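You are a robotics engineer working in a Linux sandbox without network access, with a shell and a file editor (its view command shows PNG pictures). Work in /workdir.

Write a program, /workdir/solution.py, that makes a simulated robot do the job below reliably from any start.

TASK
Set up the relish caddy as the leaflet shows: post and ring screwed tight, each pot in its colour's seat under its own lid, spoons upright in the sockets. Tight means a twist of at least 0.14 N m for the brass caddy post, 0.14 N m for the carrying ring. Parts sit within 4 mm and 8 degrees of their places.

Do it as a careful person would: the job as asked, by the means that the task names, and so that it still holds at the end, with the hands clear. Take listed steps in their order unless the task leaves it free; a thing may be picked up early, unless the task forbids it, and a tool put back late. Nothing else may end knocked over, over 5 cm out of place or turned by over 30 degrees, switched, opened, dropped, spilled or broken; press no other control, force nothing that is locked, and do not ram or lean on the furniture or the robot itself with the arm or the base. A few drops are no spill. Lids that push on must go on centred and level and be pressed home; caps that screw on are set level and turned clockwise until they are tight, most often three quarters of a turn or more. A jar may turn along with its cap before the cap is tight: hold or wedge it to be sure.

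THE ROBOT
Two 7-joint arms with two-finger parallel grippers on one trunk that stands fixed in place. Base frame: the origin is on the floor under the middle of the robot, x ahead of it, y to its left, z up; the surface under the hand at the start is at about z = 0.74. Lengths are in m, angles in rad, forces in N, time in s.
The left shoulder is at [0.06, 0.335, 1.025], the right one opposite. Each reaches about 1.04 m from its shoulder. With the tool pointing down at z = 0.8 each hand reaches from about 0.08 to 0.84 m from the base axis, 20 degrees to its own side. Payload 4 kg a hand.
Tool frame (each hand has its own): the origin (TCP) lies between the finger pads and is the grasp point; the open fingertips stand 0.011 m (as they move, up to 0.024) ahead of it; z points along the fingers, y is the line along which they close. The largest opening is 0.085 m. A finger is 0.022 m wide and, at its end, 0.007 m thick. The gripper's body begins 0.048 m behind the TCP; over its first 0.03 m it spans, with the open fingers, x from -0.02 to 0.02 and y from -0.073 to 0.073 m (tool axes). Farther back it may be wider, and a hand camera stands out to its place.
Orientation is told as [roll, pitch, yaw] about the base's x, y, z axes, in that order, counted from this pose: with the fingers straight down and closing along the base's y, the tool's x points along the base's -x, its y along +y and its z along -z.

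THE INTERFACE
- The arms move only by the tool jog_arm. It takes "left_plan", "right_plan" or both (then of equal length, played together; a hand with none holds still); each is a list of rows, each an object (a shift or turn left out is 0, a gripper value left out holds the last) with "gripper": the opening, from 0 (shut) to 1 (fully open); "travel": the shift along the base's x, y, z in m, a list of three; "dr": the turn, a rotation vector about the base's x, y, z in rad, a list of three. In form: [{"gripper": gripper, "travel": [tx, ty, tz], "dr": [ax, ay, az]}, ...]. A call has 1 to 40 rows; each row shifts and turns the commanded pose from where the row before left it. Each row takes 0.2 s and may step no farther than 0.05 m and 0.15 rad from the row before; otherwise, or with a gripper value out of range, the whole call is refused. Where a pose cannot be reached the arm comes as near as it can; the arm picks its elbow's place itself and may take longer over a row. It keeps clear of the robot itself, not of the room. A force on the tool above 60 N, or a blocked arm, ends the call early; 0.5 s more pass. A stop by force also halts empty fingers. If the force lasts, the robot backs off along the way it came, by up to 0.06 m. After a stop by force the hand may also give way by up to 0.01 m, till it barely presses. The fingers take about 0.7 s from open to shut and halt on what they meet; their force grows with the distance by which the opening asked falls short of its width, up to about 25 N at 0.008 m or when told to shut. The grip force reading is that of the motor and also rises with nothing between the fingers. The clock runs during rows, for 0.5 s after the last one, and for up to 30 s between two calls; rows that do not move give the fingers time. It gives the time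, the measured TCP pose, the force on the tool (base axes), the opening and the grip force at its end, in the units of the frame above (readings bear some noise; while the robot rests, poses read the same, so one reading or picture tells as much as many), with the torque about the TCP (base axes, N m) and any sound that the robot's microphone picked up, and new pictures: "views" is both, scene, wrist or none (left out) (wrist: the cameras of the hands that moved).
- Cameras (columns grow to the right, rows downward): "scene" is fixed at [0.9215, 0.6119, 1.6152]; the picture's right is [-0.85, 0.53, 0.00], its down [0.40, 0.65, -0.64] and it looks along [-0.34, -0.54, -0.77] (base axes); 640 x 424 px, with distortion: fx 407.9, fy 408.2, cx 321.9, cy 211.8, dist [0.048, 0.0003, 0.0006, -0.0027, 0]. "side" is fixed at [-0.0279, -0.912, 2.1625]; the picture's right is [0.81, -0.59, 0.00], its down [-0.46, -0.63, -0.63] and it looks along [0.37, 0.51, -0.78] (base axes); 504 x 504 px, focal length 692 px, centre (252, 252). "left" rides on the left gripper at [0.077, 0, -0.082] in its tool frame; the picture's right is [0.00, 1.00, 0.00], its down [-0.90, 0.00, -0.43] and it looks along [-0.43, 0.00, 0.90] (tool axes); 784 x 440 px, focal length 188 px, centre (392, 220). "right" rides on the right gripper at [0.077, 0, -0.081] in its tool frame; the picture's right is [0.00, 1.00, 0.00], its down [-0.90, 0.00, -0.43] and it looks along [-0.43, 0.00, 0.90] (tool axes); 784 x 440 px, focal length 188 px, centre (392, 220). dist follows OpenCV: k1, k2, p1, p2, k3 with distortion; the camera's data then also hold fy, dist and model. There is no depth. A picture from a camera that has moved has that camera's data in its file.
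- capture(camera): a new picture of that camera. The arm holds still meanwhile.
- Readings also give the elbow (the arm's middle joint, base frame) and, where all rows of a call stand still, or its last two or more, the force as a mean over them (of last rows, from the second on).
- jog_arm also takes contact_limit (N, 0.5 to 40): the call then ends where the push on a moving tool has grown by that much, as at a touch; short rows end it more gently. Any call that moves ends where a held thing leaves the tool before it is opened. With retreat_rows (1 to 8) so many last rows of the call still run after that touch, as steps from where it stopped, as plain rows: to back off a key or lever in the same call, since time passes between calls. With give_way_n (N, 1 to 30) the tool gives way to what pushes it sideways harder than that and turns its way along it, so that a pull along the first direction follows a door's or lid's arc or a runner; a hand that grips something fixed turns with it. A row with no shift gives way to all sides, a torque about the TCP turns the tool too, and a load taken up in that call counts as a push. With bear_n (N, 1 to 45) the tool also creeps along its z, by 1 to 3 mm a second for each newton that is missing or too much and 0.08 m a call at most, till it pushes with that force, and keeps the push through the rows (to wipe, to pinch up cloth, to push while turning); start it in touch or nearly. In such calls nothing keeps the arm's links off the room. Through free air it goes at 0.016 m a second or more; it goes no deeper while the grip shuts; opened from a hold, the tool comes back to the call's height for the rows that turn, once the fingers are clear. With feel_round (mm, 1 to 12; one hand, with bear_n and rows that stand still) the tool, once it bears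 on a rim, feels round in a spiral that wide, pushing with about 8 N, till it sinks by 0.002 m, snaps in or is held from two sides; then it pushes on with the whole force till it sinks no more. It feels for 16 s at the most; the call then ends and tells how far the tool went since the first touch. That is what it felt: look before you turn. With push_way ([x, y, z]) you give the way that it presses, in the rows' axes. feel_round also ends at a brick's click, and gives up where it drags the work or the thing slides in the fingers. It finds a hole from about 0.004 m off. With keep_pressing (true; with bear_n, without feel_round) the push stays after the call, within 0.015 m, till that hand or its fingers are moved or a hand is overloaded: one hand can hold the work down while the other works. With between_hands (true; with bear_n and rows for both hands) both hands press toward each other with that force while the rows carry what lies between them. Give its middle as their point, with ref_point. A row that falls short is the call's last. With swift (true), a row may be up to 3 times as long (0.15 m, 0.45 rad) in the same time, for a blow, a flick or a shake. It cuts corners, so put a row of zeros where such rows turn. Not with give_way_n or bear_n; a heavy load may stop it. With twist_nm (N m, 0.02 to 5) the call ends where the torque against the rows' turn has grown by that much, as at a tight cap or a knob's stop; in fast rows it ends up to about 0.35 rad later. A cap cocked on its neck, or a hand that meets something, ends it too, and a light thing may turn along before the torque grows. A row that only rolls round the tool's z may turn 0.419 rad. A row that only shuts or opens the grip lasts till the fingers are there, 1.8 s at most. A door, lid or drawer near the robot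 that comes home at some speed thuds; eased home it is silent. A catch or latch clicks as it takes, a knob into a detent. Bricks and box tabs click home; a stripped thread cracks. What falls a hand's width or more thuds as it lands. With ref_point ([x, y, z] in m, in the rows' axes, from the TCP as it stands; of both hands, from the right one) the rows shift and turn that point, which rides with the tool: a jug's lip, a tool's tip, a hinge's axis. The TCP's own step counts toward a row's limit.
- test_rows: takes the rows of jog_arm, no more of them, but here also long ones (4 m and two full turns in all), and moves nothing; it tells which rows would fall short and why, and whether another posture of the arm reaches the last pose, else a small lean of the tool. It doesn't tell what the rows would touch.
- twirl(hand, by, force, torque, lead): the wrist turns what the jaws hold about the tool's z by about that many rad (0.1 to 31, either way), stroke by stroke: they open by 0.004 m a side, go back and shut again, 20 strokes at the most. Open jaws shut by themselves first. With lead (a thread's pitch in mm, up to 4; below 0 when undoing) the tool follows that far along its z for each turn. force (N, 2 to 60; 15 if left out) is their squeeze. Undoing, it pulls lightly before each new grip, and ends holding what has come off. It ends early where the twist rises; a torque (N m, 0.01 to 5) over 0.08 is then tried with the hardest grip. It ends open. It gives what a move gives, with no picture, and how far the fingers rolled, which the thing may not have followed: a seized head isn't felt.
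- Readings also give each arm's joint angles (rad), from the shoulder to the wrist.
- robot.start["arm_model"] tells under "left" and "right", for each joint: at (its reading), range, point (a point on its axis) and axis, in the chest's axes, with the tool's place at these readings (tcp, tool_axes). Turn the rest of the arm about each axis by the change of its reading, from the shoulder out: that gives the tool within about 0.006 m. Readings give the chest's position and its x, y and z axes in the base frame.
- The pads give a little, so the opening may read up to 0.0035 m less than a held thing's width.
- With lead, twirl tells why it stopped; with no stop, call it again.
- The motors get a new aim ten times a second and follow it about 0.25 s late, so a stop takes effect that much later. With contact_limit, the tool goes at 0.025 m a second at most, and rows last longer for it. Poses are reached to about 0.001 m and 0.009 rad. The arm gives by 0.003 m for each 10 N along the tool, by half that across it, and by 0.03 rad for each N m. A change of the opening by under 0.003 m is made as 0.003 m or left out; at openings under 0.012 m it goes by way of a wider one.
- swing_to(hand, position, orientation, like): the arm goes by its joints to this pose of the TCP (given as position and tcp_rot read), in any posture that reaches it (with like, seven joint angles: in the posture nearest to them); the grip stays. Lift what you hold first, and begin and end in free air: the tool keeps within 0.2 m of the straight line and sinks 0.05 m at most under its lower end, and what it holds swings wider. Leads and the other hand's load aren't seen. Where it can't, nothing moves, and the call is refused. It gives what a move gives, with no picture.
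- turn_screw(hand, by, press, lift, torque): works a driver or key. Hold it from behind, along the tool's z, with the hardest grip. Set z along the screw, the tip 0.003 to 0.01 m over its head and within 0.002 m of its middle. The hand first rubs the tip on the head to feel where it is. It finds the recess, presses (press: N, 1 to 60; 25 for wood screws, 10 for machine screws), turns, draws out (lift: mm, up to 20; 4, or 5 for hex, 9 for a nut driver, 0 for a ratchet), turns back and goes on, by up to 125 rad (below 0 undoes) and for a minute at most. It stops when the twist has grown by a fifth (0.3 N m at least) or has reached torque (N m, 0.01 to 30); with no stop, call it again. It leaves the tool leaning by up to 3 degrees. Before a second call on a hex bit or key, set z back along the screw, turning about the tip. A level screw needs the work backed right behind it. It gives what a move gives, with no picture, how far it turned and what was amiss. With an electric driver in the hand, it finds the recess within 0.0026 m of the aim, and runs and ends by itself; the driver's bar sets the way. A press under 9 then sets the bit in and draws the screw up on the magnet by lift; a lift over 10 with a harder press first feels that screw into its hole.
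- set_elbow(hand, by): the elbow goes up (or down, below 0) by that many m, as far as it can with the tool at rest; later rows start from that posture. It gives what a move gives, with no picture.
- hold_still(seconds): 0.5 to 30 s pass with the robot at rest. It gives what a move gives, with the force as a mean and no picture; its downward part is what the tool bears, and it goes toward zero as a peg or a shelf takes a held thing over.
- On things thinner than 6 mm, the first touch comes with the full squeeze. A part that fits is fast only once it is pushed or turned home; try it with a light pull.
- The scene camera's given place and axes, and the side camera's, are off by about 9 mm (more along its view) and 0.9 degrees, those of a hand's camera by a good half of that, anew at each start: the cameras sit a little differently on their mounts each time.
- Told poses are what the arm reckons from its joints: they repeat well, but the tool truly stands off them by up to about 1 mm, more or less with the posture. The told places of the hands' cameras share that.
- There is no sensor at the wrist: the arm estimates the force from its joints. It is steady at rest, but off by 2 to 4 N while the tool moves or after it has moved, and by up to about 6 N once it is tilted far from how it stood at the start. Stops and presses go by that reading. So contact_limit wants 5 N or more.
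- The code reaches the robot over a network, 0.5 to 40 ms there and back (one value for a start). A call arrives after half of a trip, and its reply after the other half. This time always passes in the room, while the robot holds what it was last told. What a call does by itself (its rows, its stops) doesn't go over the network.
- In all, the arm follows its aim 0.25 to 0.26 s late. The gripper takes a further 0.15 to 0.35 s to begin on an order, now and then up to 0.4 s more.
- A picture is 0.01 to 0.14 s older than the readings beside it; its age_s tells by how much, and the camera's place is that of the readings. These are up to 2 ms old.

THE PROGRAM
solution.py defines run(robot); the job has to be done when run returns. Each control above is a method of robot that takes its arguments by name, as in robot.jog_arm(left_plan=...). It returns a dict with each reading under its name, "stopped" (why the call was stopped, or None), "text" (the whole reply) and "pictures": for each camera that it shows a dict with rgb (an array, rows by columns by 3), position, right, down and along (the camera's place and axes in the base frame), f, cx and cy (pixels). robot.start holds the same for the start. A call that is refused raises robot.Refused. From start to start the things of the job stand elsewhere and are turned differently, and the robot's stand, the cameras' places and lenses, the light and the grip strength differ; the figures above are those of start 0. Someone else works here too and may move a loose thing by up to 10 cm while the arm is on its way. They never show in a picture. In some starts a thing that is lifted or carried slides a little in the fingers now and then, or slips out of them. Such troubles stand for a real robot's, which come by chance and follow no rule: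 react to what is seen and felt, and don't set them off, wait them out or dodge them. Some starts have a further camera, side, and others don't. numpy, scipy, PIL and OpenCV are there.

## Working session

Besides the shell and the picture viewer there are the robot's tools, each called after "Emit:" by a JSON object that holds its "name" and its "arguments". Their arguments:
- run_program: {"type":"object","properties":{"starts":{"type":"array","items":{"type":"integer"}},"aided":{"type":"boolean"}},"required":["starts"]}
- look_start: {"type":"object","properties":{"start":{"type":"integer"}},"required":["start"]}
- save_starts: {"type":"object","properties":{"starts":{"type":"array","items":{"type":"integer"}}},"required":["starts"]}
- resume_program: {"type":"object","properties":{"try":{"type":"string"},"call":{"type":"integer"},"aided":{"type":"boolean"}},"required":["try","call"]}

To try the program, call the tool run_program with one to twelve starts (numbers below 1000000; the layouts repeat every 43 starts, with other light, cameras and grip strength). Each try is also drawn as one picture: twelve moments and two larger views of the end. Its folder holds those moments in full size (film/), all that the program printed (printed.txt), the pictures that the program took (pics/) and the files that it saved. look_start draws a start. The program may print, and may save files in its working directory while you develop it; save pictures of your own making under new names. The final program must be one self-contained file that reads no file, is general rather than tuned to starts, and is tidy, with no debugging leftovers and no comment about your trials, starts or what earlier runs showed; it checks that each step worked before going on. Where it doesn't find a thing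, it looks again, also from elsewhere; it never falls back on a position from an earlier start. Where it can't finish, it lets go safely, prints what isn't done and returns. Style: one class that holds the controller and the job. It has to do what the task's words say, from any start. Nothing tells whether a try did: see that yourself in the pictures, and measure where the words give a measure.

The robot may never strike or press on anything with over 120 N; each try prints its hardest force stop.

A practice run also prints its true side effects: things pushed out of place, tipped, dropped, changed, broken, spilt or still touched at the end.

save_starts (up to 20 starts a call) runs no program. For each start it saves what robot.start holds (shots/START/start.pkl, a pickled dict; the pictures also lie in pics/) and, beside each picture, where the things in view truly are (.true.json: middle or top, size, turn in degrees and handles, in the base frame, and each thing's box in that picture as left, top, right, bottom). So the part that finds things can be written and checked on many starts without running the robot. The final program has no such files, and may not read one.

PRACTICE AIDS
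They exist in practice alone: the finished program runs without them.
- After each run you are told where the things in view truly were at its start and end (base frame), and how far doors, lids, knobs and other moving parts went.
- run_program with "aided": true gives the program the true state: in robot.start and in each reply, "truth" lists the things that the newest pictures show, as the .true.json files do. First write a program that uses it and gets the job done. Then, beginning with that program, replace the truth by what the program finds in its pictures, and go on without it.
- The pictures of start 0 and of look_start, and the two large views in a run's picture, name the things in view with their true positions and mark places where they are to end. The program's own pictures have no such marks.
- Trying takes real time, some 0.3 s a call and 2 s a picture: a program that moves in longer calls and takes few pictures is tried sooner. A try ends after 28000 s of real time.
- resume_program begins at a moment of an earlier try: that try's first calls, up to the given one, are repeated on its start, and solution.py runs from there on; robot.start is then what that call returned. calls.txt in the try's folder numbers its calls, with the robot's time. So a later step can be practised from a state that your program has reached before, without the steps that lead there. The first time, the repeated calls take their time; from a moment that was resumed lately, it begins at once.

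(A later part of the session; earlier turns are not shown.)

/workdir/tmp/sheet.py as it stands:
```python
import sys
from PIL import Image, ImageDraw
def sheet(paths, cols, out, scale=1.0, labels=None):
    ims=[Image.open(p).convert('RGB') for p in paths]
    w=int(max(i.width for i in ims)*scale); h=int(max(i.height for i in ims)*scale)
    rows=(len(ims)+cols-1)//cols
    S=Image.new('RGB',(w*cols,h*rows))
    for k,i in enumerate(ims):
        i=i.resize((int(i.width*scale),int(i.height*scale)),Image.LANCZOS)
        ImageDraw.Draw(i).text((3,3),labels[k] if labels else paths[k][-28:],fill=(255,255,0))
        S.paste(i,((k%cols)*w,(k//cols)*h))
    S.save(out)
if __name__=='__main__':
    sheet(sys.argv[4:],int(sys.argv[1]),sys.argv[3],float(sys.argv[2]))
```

View /workdir/tmp/a.png

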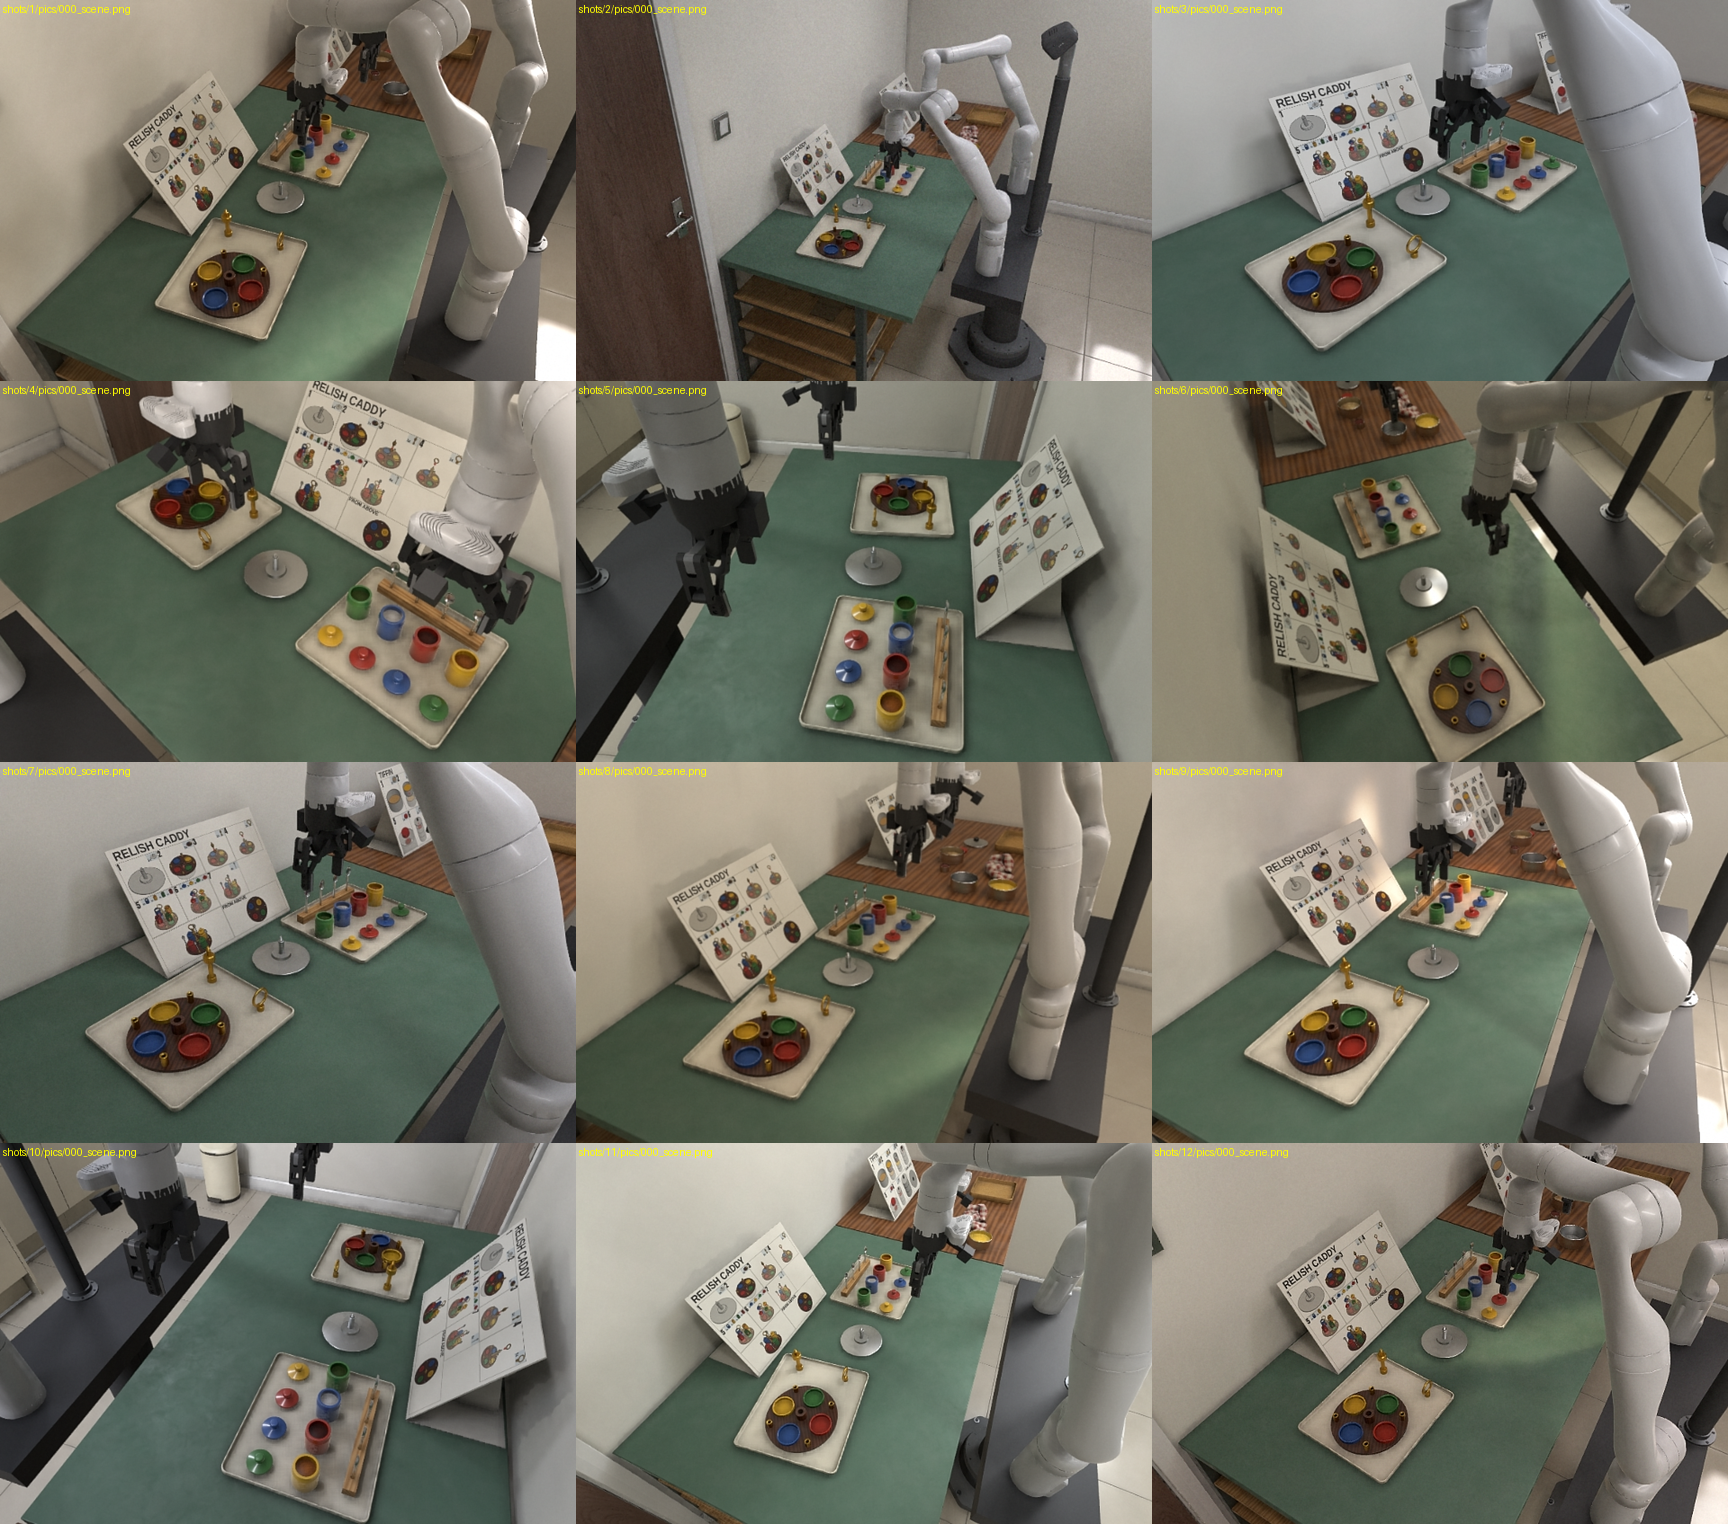

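```bash
cd /workdir
cat > tmp/base.py <<'E'
import numpy as np, pickle, json
from scipy.spatial.transform import Rotation as Rot
R0 = np.diag([-1.0, 1.0, -1.0])
def rmat(rpy): return Rot.from_euler('xyz', rpy).as_matrix() @ R0
def ori(yaw=0, pitch=0, roll=0): return rmat(np.radians([roll, pitch, yaw]))
class B:
    def __init__(s, robot):
        s.r = robot; s.last = robot.start; s.shots = []
        s.cmd = {h: s.pose(h) for h in ('left', 'right')}
    def pose(s, h): return np.array(s.last[h + '_position']), rmat(s.last[h + '_tcp_rot'])
    def rows(s, h, p, R=None, step=0.04, g=None):
        p0, Ra = s.pose(h)
        R = Ra if R is None else R
        d = np.array(p) - p0; w = Rot.from_matrix(R @ Ra.T).as_rotvec()
        n = int(max(1, np.ceil(np.linalg.norm(d) / step), np.ceil(np.linalg.norm(w) / 0.13)))
        row = {'travel': list(map(float, d / n)), 'dr': list(map(float, w / n))}
        if g is not None: row['gripper'] = g
        return [dict(row) for _ in range(n)]
    def go(s, h, p, R=None, step=0.04, g=None, **kw):
        rows = s.rows(h, p, R, step, g)
        while rows:
            s.last = s.r.jog_arm(**{h + '_plan': rows[:40]}, **kw); rows = rows[40:]
            if s.last['stopped']: print('STOP', s.last['stopped']); break
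        return s.last
    def jog(s, h, rows, **kw):
        s.last = s.r.jog_arm(**{h + '_plan': rows}, **kw); return s.last
    def snap(s, cam, tag=''):
        r = s.r.capture(camera=cam)
        pic = dict(r['pictures'][cam]); pic['tag'] = tag; pic['cam'] = cam
        pic['read'] = {k: v for k, v in s.last.items() if k not in ('pictures',)}
        pic['truth'] = r.get('truth')
        s.shots.append(pic); return pic
    def save(s): pickle.dump(s.shots, open('shots.pkl', 'wb'))
    def show(s, h, tag=''):
        L = s.last
        print(tag, 't', L['time_s'], 'p', L[h + '_position'], 'r', L[h + '_tcp_rot'], 'F', L[h + '_wrist_force'], 'T', L[h + '_torque'], 'o', L[h + '_opening'], 'gf', L[h + '_finger_force'], 'stop', L['stopped'])
E
cat tmp/base.py > solution.py; cat >> solution.py <<'E'
def run(robot):
    b = B(robot)
    print([k for k in robot.start]); 
    L='left'; R='right'
    r=b.go(L,[0.68,0.05,0.90],ori()); print(r['text'])
    p=b.snap(L,'foot'); print({k:v for k,v in p.items() if k not in('rgb','read','truth')})
    b.go(L,[0.66,0.05,0.84],ori()); b.snap(L,'foot'); b.show(L)
    b.go(L,[0.60,0.05,0.86],ori(0,-30)); b.go(L,[0.62,0.05,0.83],ori(0,-35)); b.snap(L,'foot side'); b.show(L)
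    b.go(L,[0.62,0.05,0.95],ori(0,-30))
    b.go(L,[0.78,0.18,1.0],ori(0,-20)); b.snap(L,'leaf'); b.show(L)
    b.go(L,[0.78,0.05,1.0],ori(0,-20)); b.snap(L,'leaf'); b.show(L)
    b.go(L,[0.6,0.25,0.95],ori(0,0))
    b.go(L,[0.56,0.248,0.84],ori(0,-35)); b.snap(L,'ring side'); b.show(L)
    b.go(L,[0.6,0.248,0.9],ori(0,0)); b.snap(L,'ring'); b.show(L)
    b.go(L,[0.745,0.248,0.88],ori(0,0)); b.snap(L,'post'); b.show(L)
    b.go(L,[0.70,0.398,0.88],ori(0,0)); b.snap(L,'tt'); b.show(L)
    b.go(L,[0.671,0.398,0.82],ori(0,0)); b.snap(L,'tt'); b.show(L)
    b.go(L,[0.62,0.398,0.84],ori(0,-35)); b.snap(L,'tt side'); b.show(L)
    b.go(L,[0.62,0.398,0.95],ori(-90,0))
    b.go(L,[0.745,0.30,0.87],ori(-90,-35));b.go(L,[0.745,0.285,0.85],ori(-90,-35)); b.snap(L,'post side'); b.show(L)
    b.go(L,[0.62,0.398,0.98],ori(0,0))
    b.go(R,[0.60,-0.26,0.9],ori(0,0)); b.snap(R,'lids'); b.show(R)
    b.go(R,[0.56,-0.222,0.82],ori(0,-30)); b.snap(R,'lids side'); b.show(R)
    b.go(R,[0.66,-0.26,0.88],ori(0,0))
    b.go(R,[0.70,-0.26,0.88],ori(0,0)); b.snap(R,'pots'); b.show(R)
    b.go(R,[0.72,-0.23,0.87],ori(0,-25)); b.snap(R,'spoons'); b.show(R)
    b.go(R,[0.77,-0.23,0.89],ori(0,0)); b.snap(R,'spoons'); b.show(R)
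    b.go(R,[0.70,-0.30,0.95],ori(0,0))
    b.go(R,[0.76,-0.39,0.90],ori(90,-30)); b.go(R,[0.76,-0.39,0.85],ori(90,-30)); b.snap(R,'spoons'); b.show(R)
    b.go(R,[0.70,-0.39,0.98],ori(0,0))
    b.snap('scene'); b.save()
E
```

```text
(no output)
```

Emit:
{"name": "run_program", "arguments": {"starts": [0], "aided": true}}

```text
start 0: the program ran to its end; ended at 52 s after 47 calls; force stops 0; side effects: none; picture: runs/004_start0/film.png
truly, at the start (base frame, m): caddy foot middle [0.654, 0.047, 0.773], turned -12.0 degrees; caddy turntable middle [0.671, 0.398, 0.761], turned -55.0 degrees; red relish pot middle [0.68, -0.298, 0.771], turned -90.0 degrees; red pot lid middle [0.59, -0.222, 0.759], turned -90.0 degrees; green relish pot middle [0.68, -0.146, 0.771], turned -90.0 degrees; green pot lid middle [0.59, -0.374, 0.759], turned -90.0 degrees; yellow relish pot middle [0.68, -0.374, 0.771], turned -90.0 degrees; yellow pot lid middle [0.59, -0.146, 0.759], turned -90.0 degrees; blue relish pot middle [0.68, -0.222, 0.771], turned -90.0 degrees; blue pot lid middle [0.59, -0.298, 0.759], turned -90.0 degrees; relish spoon middle [0.762, -0.17, 0.793], turned -90.0 degrees; relish spoon middle [0.762, -0.23, 0.793], turned -90.0 degrees; relish spoon middle [0.762, -0.29, 0.793], turned -90.0 degrees; relish spoon middle [0.762, -0.35, 0.793], turned -90.0 degrees; brass caddy post middle [0.745, 0.247, 0.791], turned -90.0 degrees; carrying ring middle [0.595, 0.248, 0.771], turned -90.0 degrees
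truly, at the end (base frame, m): caddy foot middle [0.654, 0.047, 0.773], turned -12.0 degrees; caddy turntable middle [0.671, 0.398, 0.761], turned -55.0 degrees; red relish pot middle [0.68, -0.298, 0.771], turned -90.0 degrees; red pot lid middle [0.59, -0.222, 0.759], turned -90.0 degrees; green relish pot middle [0.68, -0.146, 0.771], turned -90.0 degrees; green pot lid middle [0.59, -0.374, 0.759], turned -90.0 degrees; yellow relish pot middle [0.68, -0.374, 0.771], turned -90.0 degrees; yellow pot lid middle [0.59, -0.146, 0.759], turned -90.0 degrees; blue relish pot middle [0.68, -0.222, 0.771], turned -90.0 degrees; blue pot lid middle [0.59, -0.298, 0.759], turned -90.0 degrees; relish spoon middle [0.762, -0.17, 0.793], turned -90.0 degrees; relish spoon middle [0.762, -0.23, 0.793], turned -90.0 degrees; relish spoon middle [0.762, -0.29, 0.793], turned -90.0 degrees; relish spoon middle [0.762, -0.35, 0.793], turned -90.0 degrees; brass caddy post middle [0.745, 0.247, 0.791], turned -90.0 degrees; carrying ring middle [0.595, 0.248, 0.771], turned -90.0 degrees
0.0, -0.0001, 1.0248]
chest axes: [[1.0, 0.0, 0.0], [0.0, 1.0, 0.0], [0.0, 0.0, 1.0]]
{'position': array([0.6021, 0.0506, 0.9798]), 'right': array([-1.3e-03,  1.0e+00,  7.0e-04]), 'down': array([9.050e-01, 8.000e-04, 4.255e-01]), 'along': array([ 0.4255,  0.0012, -0.905 ]), 'f': 188.4, 'cx': 392.0, 'cy': 220.0, 'age_s': 0.032, 'tag': 'foot', 'cam': 'left'}
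 t 2.7 p [0.6603, 0.0501, 0.841] r [0.0, -0.003, 0.002] F [-0.6, -1.3, 1.6] T [0.1, -0.12, -0.21] o 0.0852 gf 0.0 stop None
 t 5.2 p [0.6206, 0.0509, 0.83] r [0.002, -0.609, 0.005] F [0.2, -1.2, 1.0] T [-0.05, 0.21, -0.19] o 0.0852 gf 0.0 stop None
 t 8.4 p [0.7802, 0.1808, 0.9998] r [-0.001, -0.345, 0.0] F [-0.3, -0.8, -0.7] T [0.0, 0.08, -0.16] o 0.0852 gf 0.1 stop None
 t 9.7 p [0.7799, 0.0507, 1.0004] r [0.008, -0.351, 0.0] F [1.1, -0.5, 1.1] T [0.0, 0.23, -0.2] o 0.0852 gf 0.0 stop None
 t 15.6 p [0.5588, 0.2485, 0.8392] r [0.002, -0.607, 0.002] F [0.0, -1.2, 1.1] T [0.2, 0.21, -0.01] o 0.0852 gf 0.1 stop None
 t 18.2 p [0.6003, 0.2477, 0.9012] r [0.0, 0.0, 0.0] F [-0.1, -1.6, 1.5] T [0.13, 0.13, 0.03] o 0.0852 gf 0.0 stop None
 t 19.9 p [0.7454, 0.2479, 0.8794] r [0.003, -0.002, 0.0] F [-0.9, -0.6, 0.2] T [-0.18, -0.1, -0.13] o 0.0852 gf 0.1 stop None
 t 21.2 p [0.7, 0.3976, 0.8812] r [-0.003, -0.002, 0.0] F [-0.4, -1.8, 2.3] T [0.08, 0.01, -0.11] o 0.0852 gf 0.1 stop None
 t 22.1 p [0.6703, 0.3988, 0.8187] r [0.0, -0.002, 0.002] F [0.1, -0.3, 2.1] T [-0.07, 0.04, -0.11] o 0.0852 gf 0.0 stop None
 t 24.3 p [0.6204, 0.397, 0.8407] r [0.001, -0.605, -0.003] F [0.8, -1.9, 0.7] T [0.31, 0.31, 0.0] o 0.0852 gf 0.0 stop None
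 t 31.8 p [0.7455, 0.2841, 0.8498] r [-0.002, -0.615, -1.571] F [-1.7, -0.8, 1.5] T [0.24, -0.04, -0.08] o 0.0852 gf 0.1 stop None
 t 36.9 p [0.5994, -0.2596, 0.899] r [0.0, 0.002, 0.0] F [-0.2, -0.5, 0.6] T [0.17, -0.01, -0.09] o 0.0852 gf 0.0 stop None
 t 38.8 p [0.5605, -0.2223, 0.8212] r [0.002, -0.524, 0.004] F [-0.4, -1.1, 0.7] T [0.27, -0.14, 0.06] o 0.0852 gf 0.1 stop None
 t 41.8 p [0.7004, -0.2597, 0.8796] r [-0.002, 0.0, -0.004] F [-0.6, -0.1, 0.6] T [0.01, -0.03, -0.18] o 0.0852 gf 0.1 stop None
 t 43.1 p [0.7201, -0.2306, 0.8706] r [-0.004, -0.437, 0.0] F [-0.2, -1.4, 0.9] T [0.32, 0.02, 0.08] o 0.0852 gf 0.0 stop None
 t 46.5 p [0.7691, -0.2306, 0.8902] r [0.005, -0.007, 0.004] F [1.0, -0.5, 0.2] T [0.17, 0.32, -0.03] o 0.0852 gf 0.1 stop None
 t 51.0 p [0.7165, -0.3253, 0.9347] r [0.087, -0.129, 0.414] F [0.3, 0.2, 0.4] T [0.02, -0.09, -0.04] o 0.0852 gf 0.0 stop None
```

```bash
cd /workdir; ls runs/004_start0 runs/004_start0/pics | head -80; head -30 runs/004_start0/printed.txt; head -20 runs/004_start0/calls.txt
```

```text
runs/004_start0:
calls.txt
film
film.png
pics
printed.txt
shots.pkl
solution.py

runs/004_start0/pics:
000_left.json
000_left.png
000_right.json
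000_right.png
000_scene.json
000_scene.png
000_side.json
000_side.png
002_left.json
002_left.png
004_left.json
004_left.png
008_left.json
008_left.png
011_left.json
011_left.png
013_left.json
013_left.png
017_left.json
017_left.png
020_left.json
020_left.png
022_left.json
022_left.png
024_left.json
024_left.png
026_left.json
026_left.png
029_left.json
029_left.png
034_left.json
034_left.png
038_right.json
038_right.png
040_right.json
040_right.png
044_right.json
044_right.png
046_right.json
046_right.png
049_right.json
049_right.png
053_right.json
053_right.png
056_scene.json
056_scene.png
['stopped', 'text', 'time_s', 'left_position', 'left_tcp_rot', 'left_wrist_force', 'left_torque', 'left_opening', 'left_finger_force', 'left_joint angles', 'left_elbow', 'right_position', 'right_tcp_rot', 'right_wrist_force', 'right_torque', 'right_opening', 'right_finger_force', 'right_joint angles', 'right_elbow', 'chest position', 'chest axes', 'truth', 'pictures', 'arm_model']
time_s: 1.8
left_position: [0.6799, 0.0503, 0.8997]
left_tcp_rot: [0.002, 0.003, 0.002]
left_wrist_force: [-1.7, 0.1, 3.1]
left_torque: [-0.11, -0.29, -0.05]
left_opening: 0.0852
left_finger_force: 0.0
left_joint angles: [0.3, 1.107, -0.525, 0.56, 0.464, 1.543, 2.569]
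left_elbow: [0.4198, 0.225, 1.2161]
right_position: [0.4721, -0.269, 1.0868]
right_tcp_rot: [0.0, -0.002, 0.0]
right_wrist_force: [0.7, 0.1, 0.0]
right_torque: [0.0, 0.19, -0.06]
right_opening: 0.0852
right_finger_force: 0.1
right_joint angles: [-0.648, 0.593, -1.419, 1.41, 0.588, 1.62, 2.435]
right_elbow: [0.237, -0.4771, 1.377]
left joints allow a turn about the tool's z of: [0.524, -5.934]
chest position: [0.0, -0.0001, 1.0248]
chest axes: [[1.0, 0.0, 0.0], [0.0, 1.0, 0.0], [0.0, 0.0, 1.0]]
{'position': array([0.6021, 0.0506, 0.9798]), 'right': array([-1.3e-03,  1.0e+00,  7.0e-04]), 'down': array([9.050e-01, 8.000e-04, 4.255e-01]), 'along': array([ 0.4255,  0.0012, -0.905 ]), 'f': 188.4, 'cx': 392.0, 'cy': 220.0, 'age_s': 0.032, 'tag': 'foot', 'cam': 'left'}
 t 2.7 p [0.6603, 0.0501, 0.841] r [0.0, -0.003, 0.002] F [-0.6, -1.3, 1.6] T [0.1, -0.12, -0.21] o 0.0852 gf 0.0 stop None
 t 5.2 p [0.6206, 0.0509, 0.83] r [0.002, -0.609, 0.005] F [0.2, -1.2, 1.0] T [-0.05, 0.21, -0.19] o 0.0852 gf 0.0 stop None
 t 8.4 p [0.7802, 0.1808, 0.9998] r [-0.001, -0.345, 0.0] F [-0.3, -0.8, -0.7] T [0.0, 0.08, -0.16] o 0.0852 gf 0.1 stop None
 t 9.7 p [0.7799, 0.0507, 1.0004] r [0.008, -0.351, 0.0] F [1.1, -0.5, 1.1] T [0.0, 0.23, -0.2] o 0.0852 gf 0.0 stop None
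 t 15.6 p [0.5588, 0.2485, 0.8392] r [0.002, -0.607, 0.002] F [0.0, -1.2, 1.1] T [0.2, 0.21, -0.01] o 0.0852 gf 0.1 stop None
 t 18.2 p [0.6003, 0.2477, 0.9012] r [0.0, 0.0, 0.0] F [-0.1, -1.6, 1.5] T [0.13, 0.13, 0.03] o 0.0852 gf 0.0 stop None
 t 19.9 p [0.7454, 0.2479, 0.8794] r [0.003, -0.002, 0.0] F [-0.9, -0.6, 0.2] T [-0.18, -0.1, -0.13] o 0.0852 gf 0.1 stop None
 t 21.2 p [0.7, 0.3976, 0.8812] r [-0.003, -0.002, 0.0] F [-0.4, -1.8, 2.3] T [0.08, 0.01, -0.11] o 0.0852 gf 0.1 stop None
1 1.8 s jog_arm
2 1.8 s capture
3 2.7 s jog_arm
4 2.7 s capture
5 4.4 s jog_arm
6 5.2 s jog_arm
7 5.2 s capture
8 6.5 s jog_arm
9 8.4 s jog_arm
10 8.4 s capture
11 9.7 s jog_arm
12 9.7 s capture
13 12.4 s jog_arm
14 15.6 s jog_arm
15 15.6 s capture
16 18.2 s jog_arm
17 18.2 s capture
18 19.9 s jog_arm
19 19.9 s capture
20 21.2 s jog_arm
```

View /workdir/runs/004_start0/film.png

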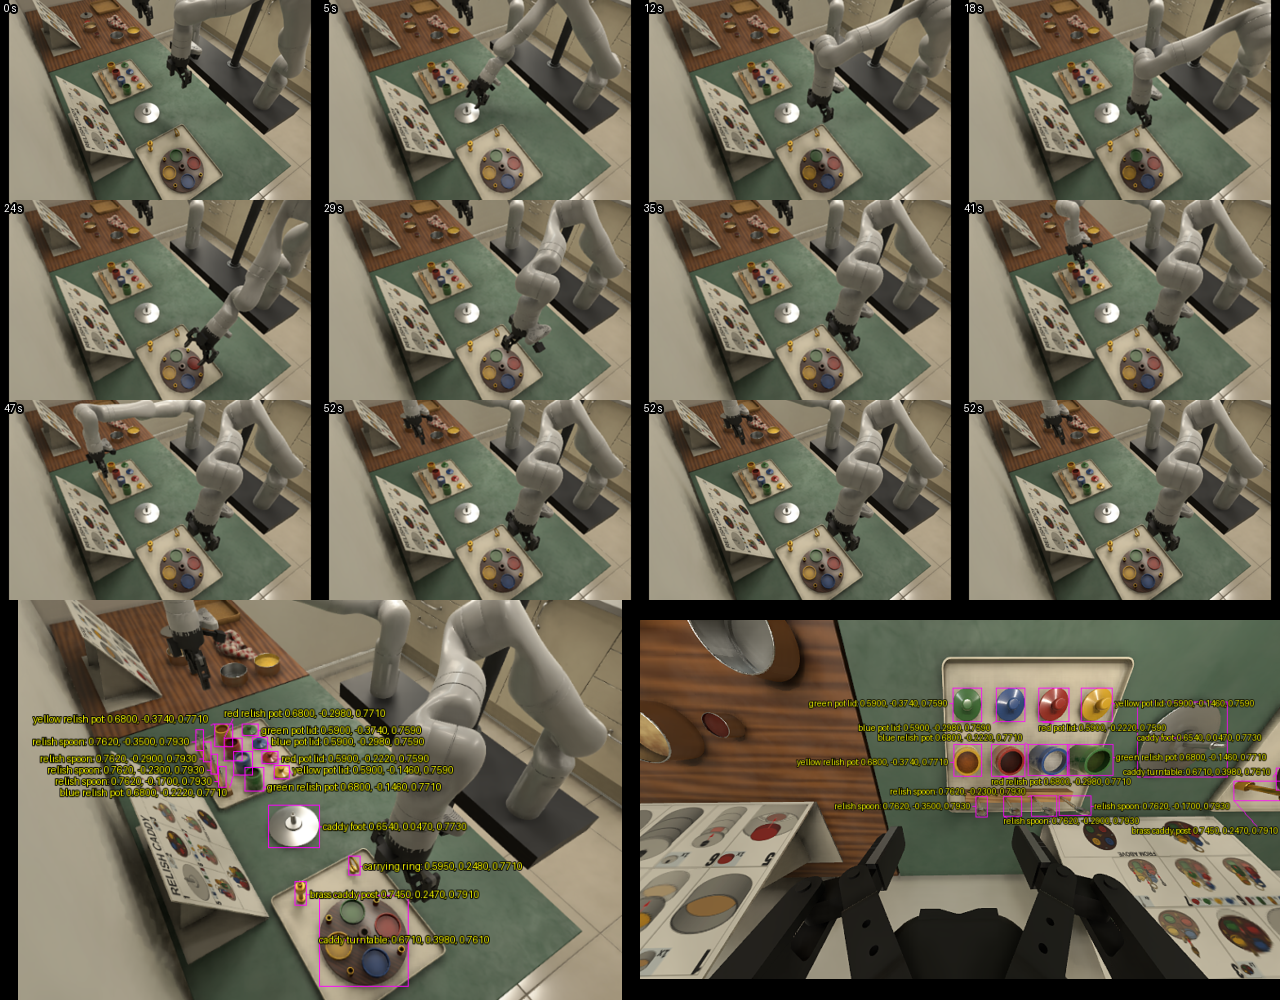

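```bash
cd /workdir; python3 - <<'E'
from PIL import Image
d='runs/004_start0/pics/'
def c(n,box,k=3,rot=True):
    im=Image.open(d+n+'.png').crop(box)
    if rot: im=im.rotate(180)
    return im.resize((int(im.width*k),int(im.height*k)),Image.LANCZOS)
c('013_left',(100,100,700,440),2.5).save('tmp/a.png')
E
python3 tmp/sheet.py 2 1 tmp/b.png runs/004_start0/pics/{004,008,017,020,022,034,026,029}_left.png
```

```text
(no output)
```

View /workdir/tmp/a.png

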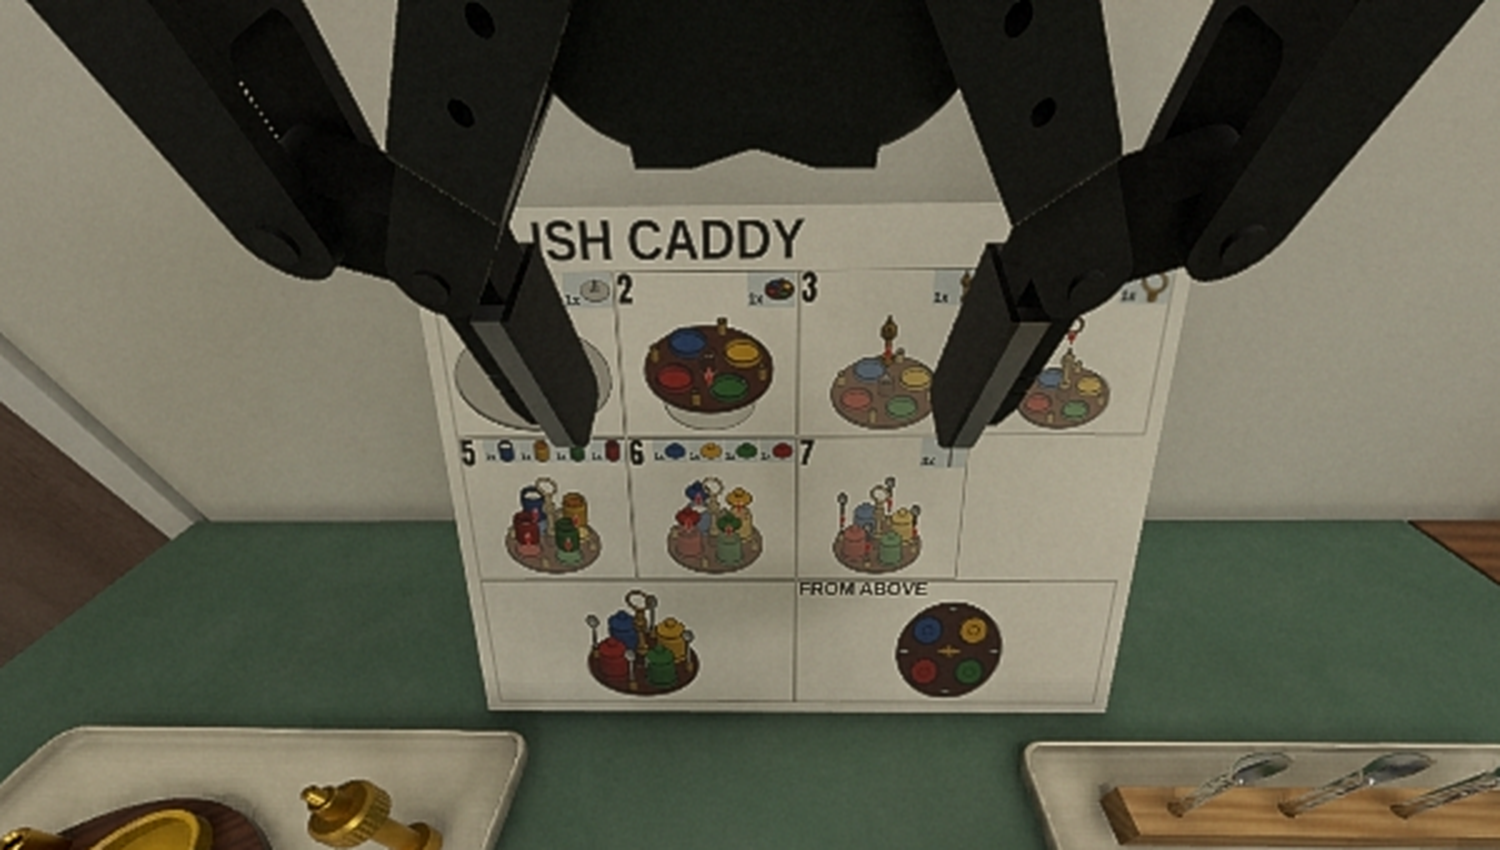

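View /workdir/tmp/b.png

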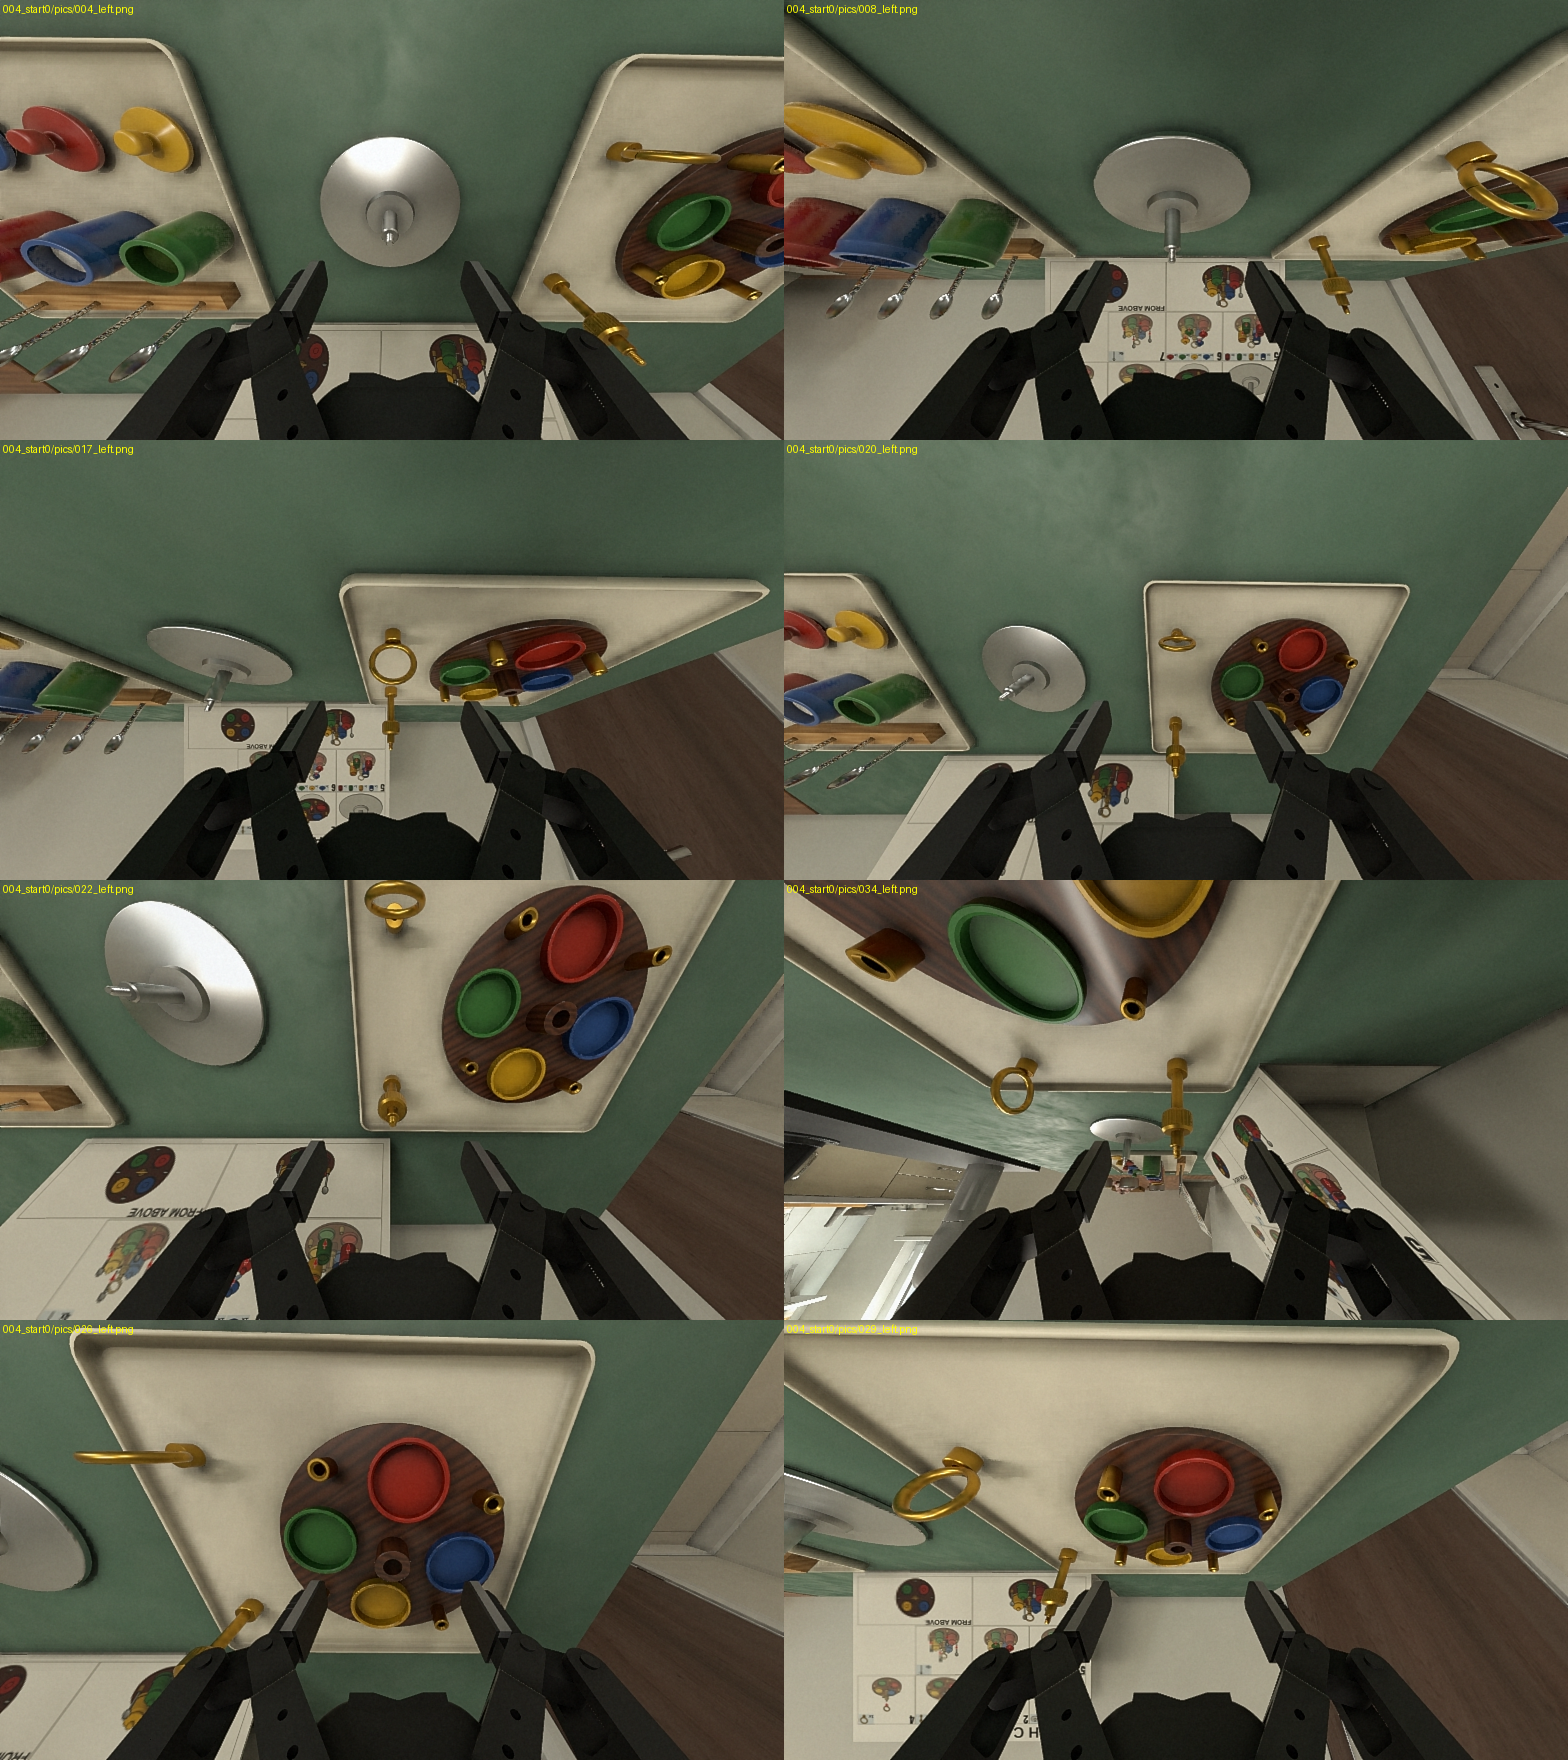

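```bash
cd /workdir; python3 tmp/sheet.py 2 1 tmp/b.png runs/004_start0/pics/{038,040,044,046,049}_right.png
python3 - <<'E'
from PIL import Image
d='runs/004_start0/pics/'
def c(n,box,k=3,rot=True):
    im=Image.open(d+n+'.png').crop(box)
    if rot: im=im.rotate(180)
    return im.resize((int(im.width*k),int(im.height*k)),Image.LANCZOS)
S=Image.new('RGB',(1700,900))
S.paste(c('034_left',(360,165,430,290),7),(0,0))
S.paste(c('008_left',(350,170,430,275),7),(500,0))
S.paste(c('017_left',(360,175,425,255),6),(1080,0))
S.paste(c('013_left',(305,135,425,205),5),(1080,500))
S.save('tmp/a.png')
E
```

```text
(no output)
```

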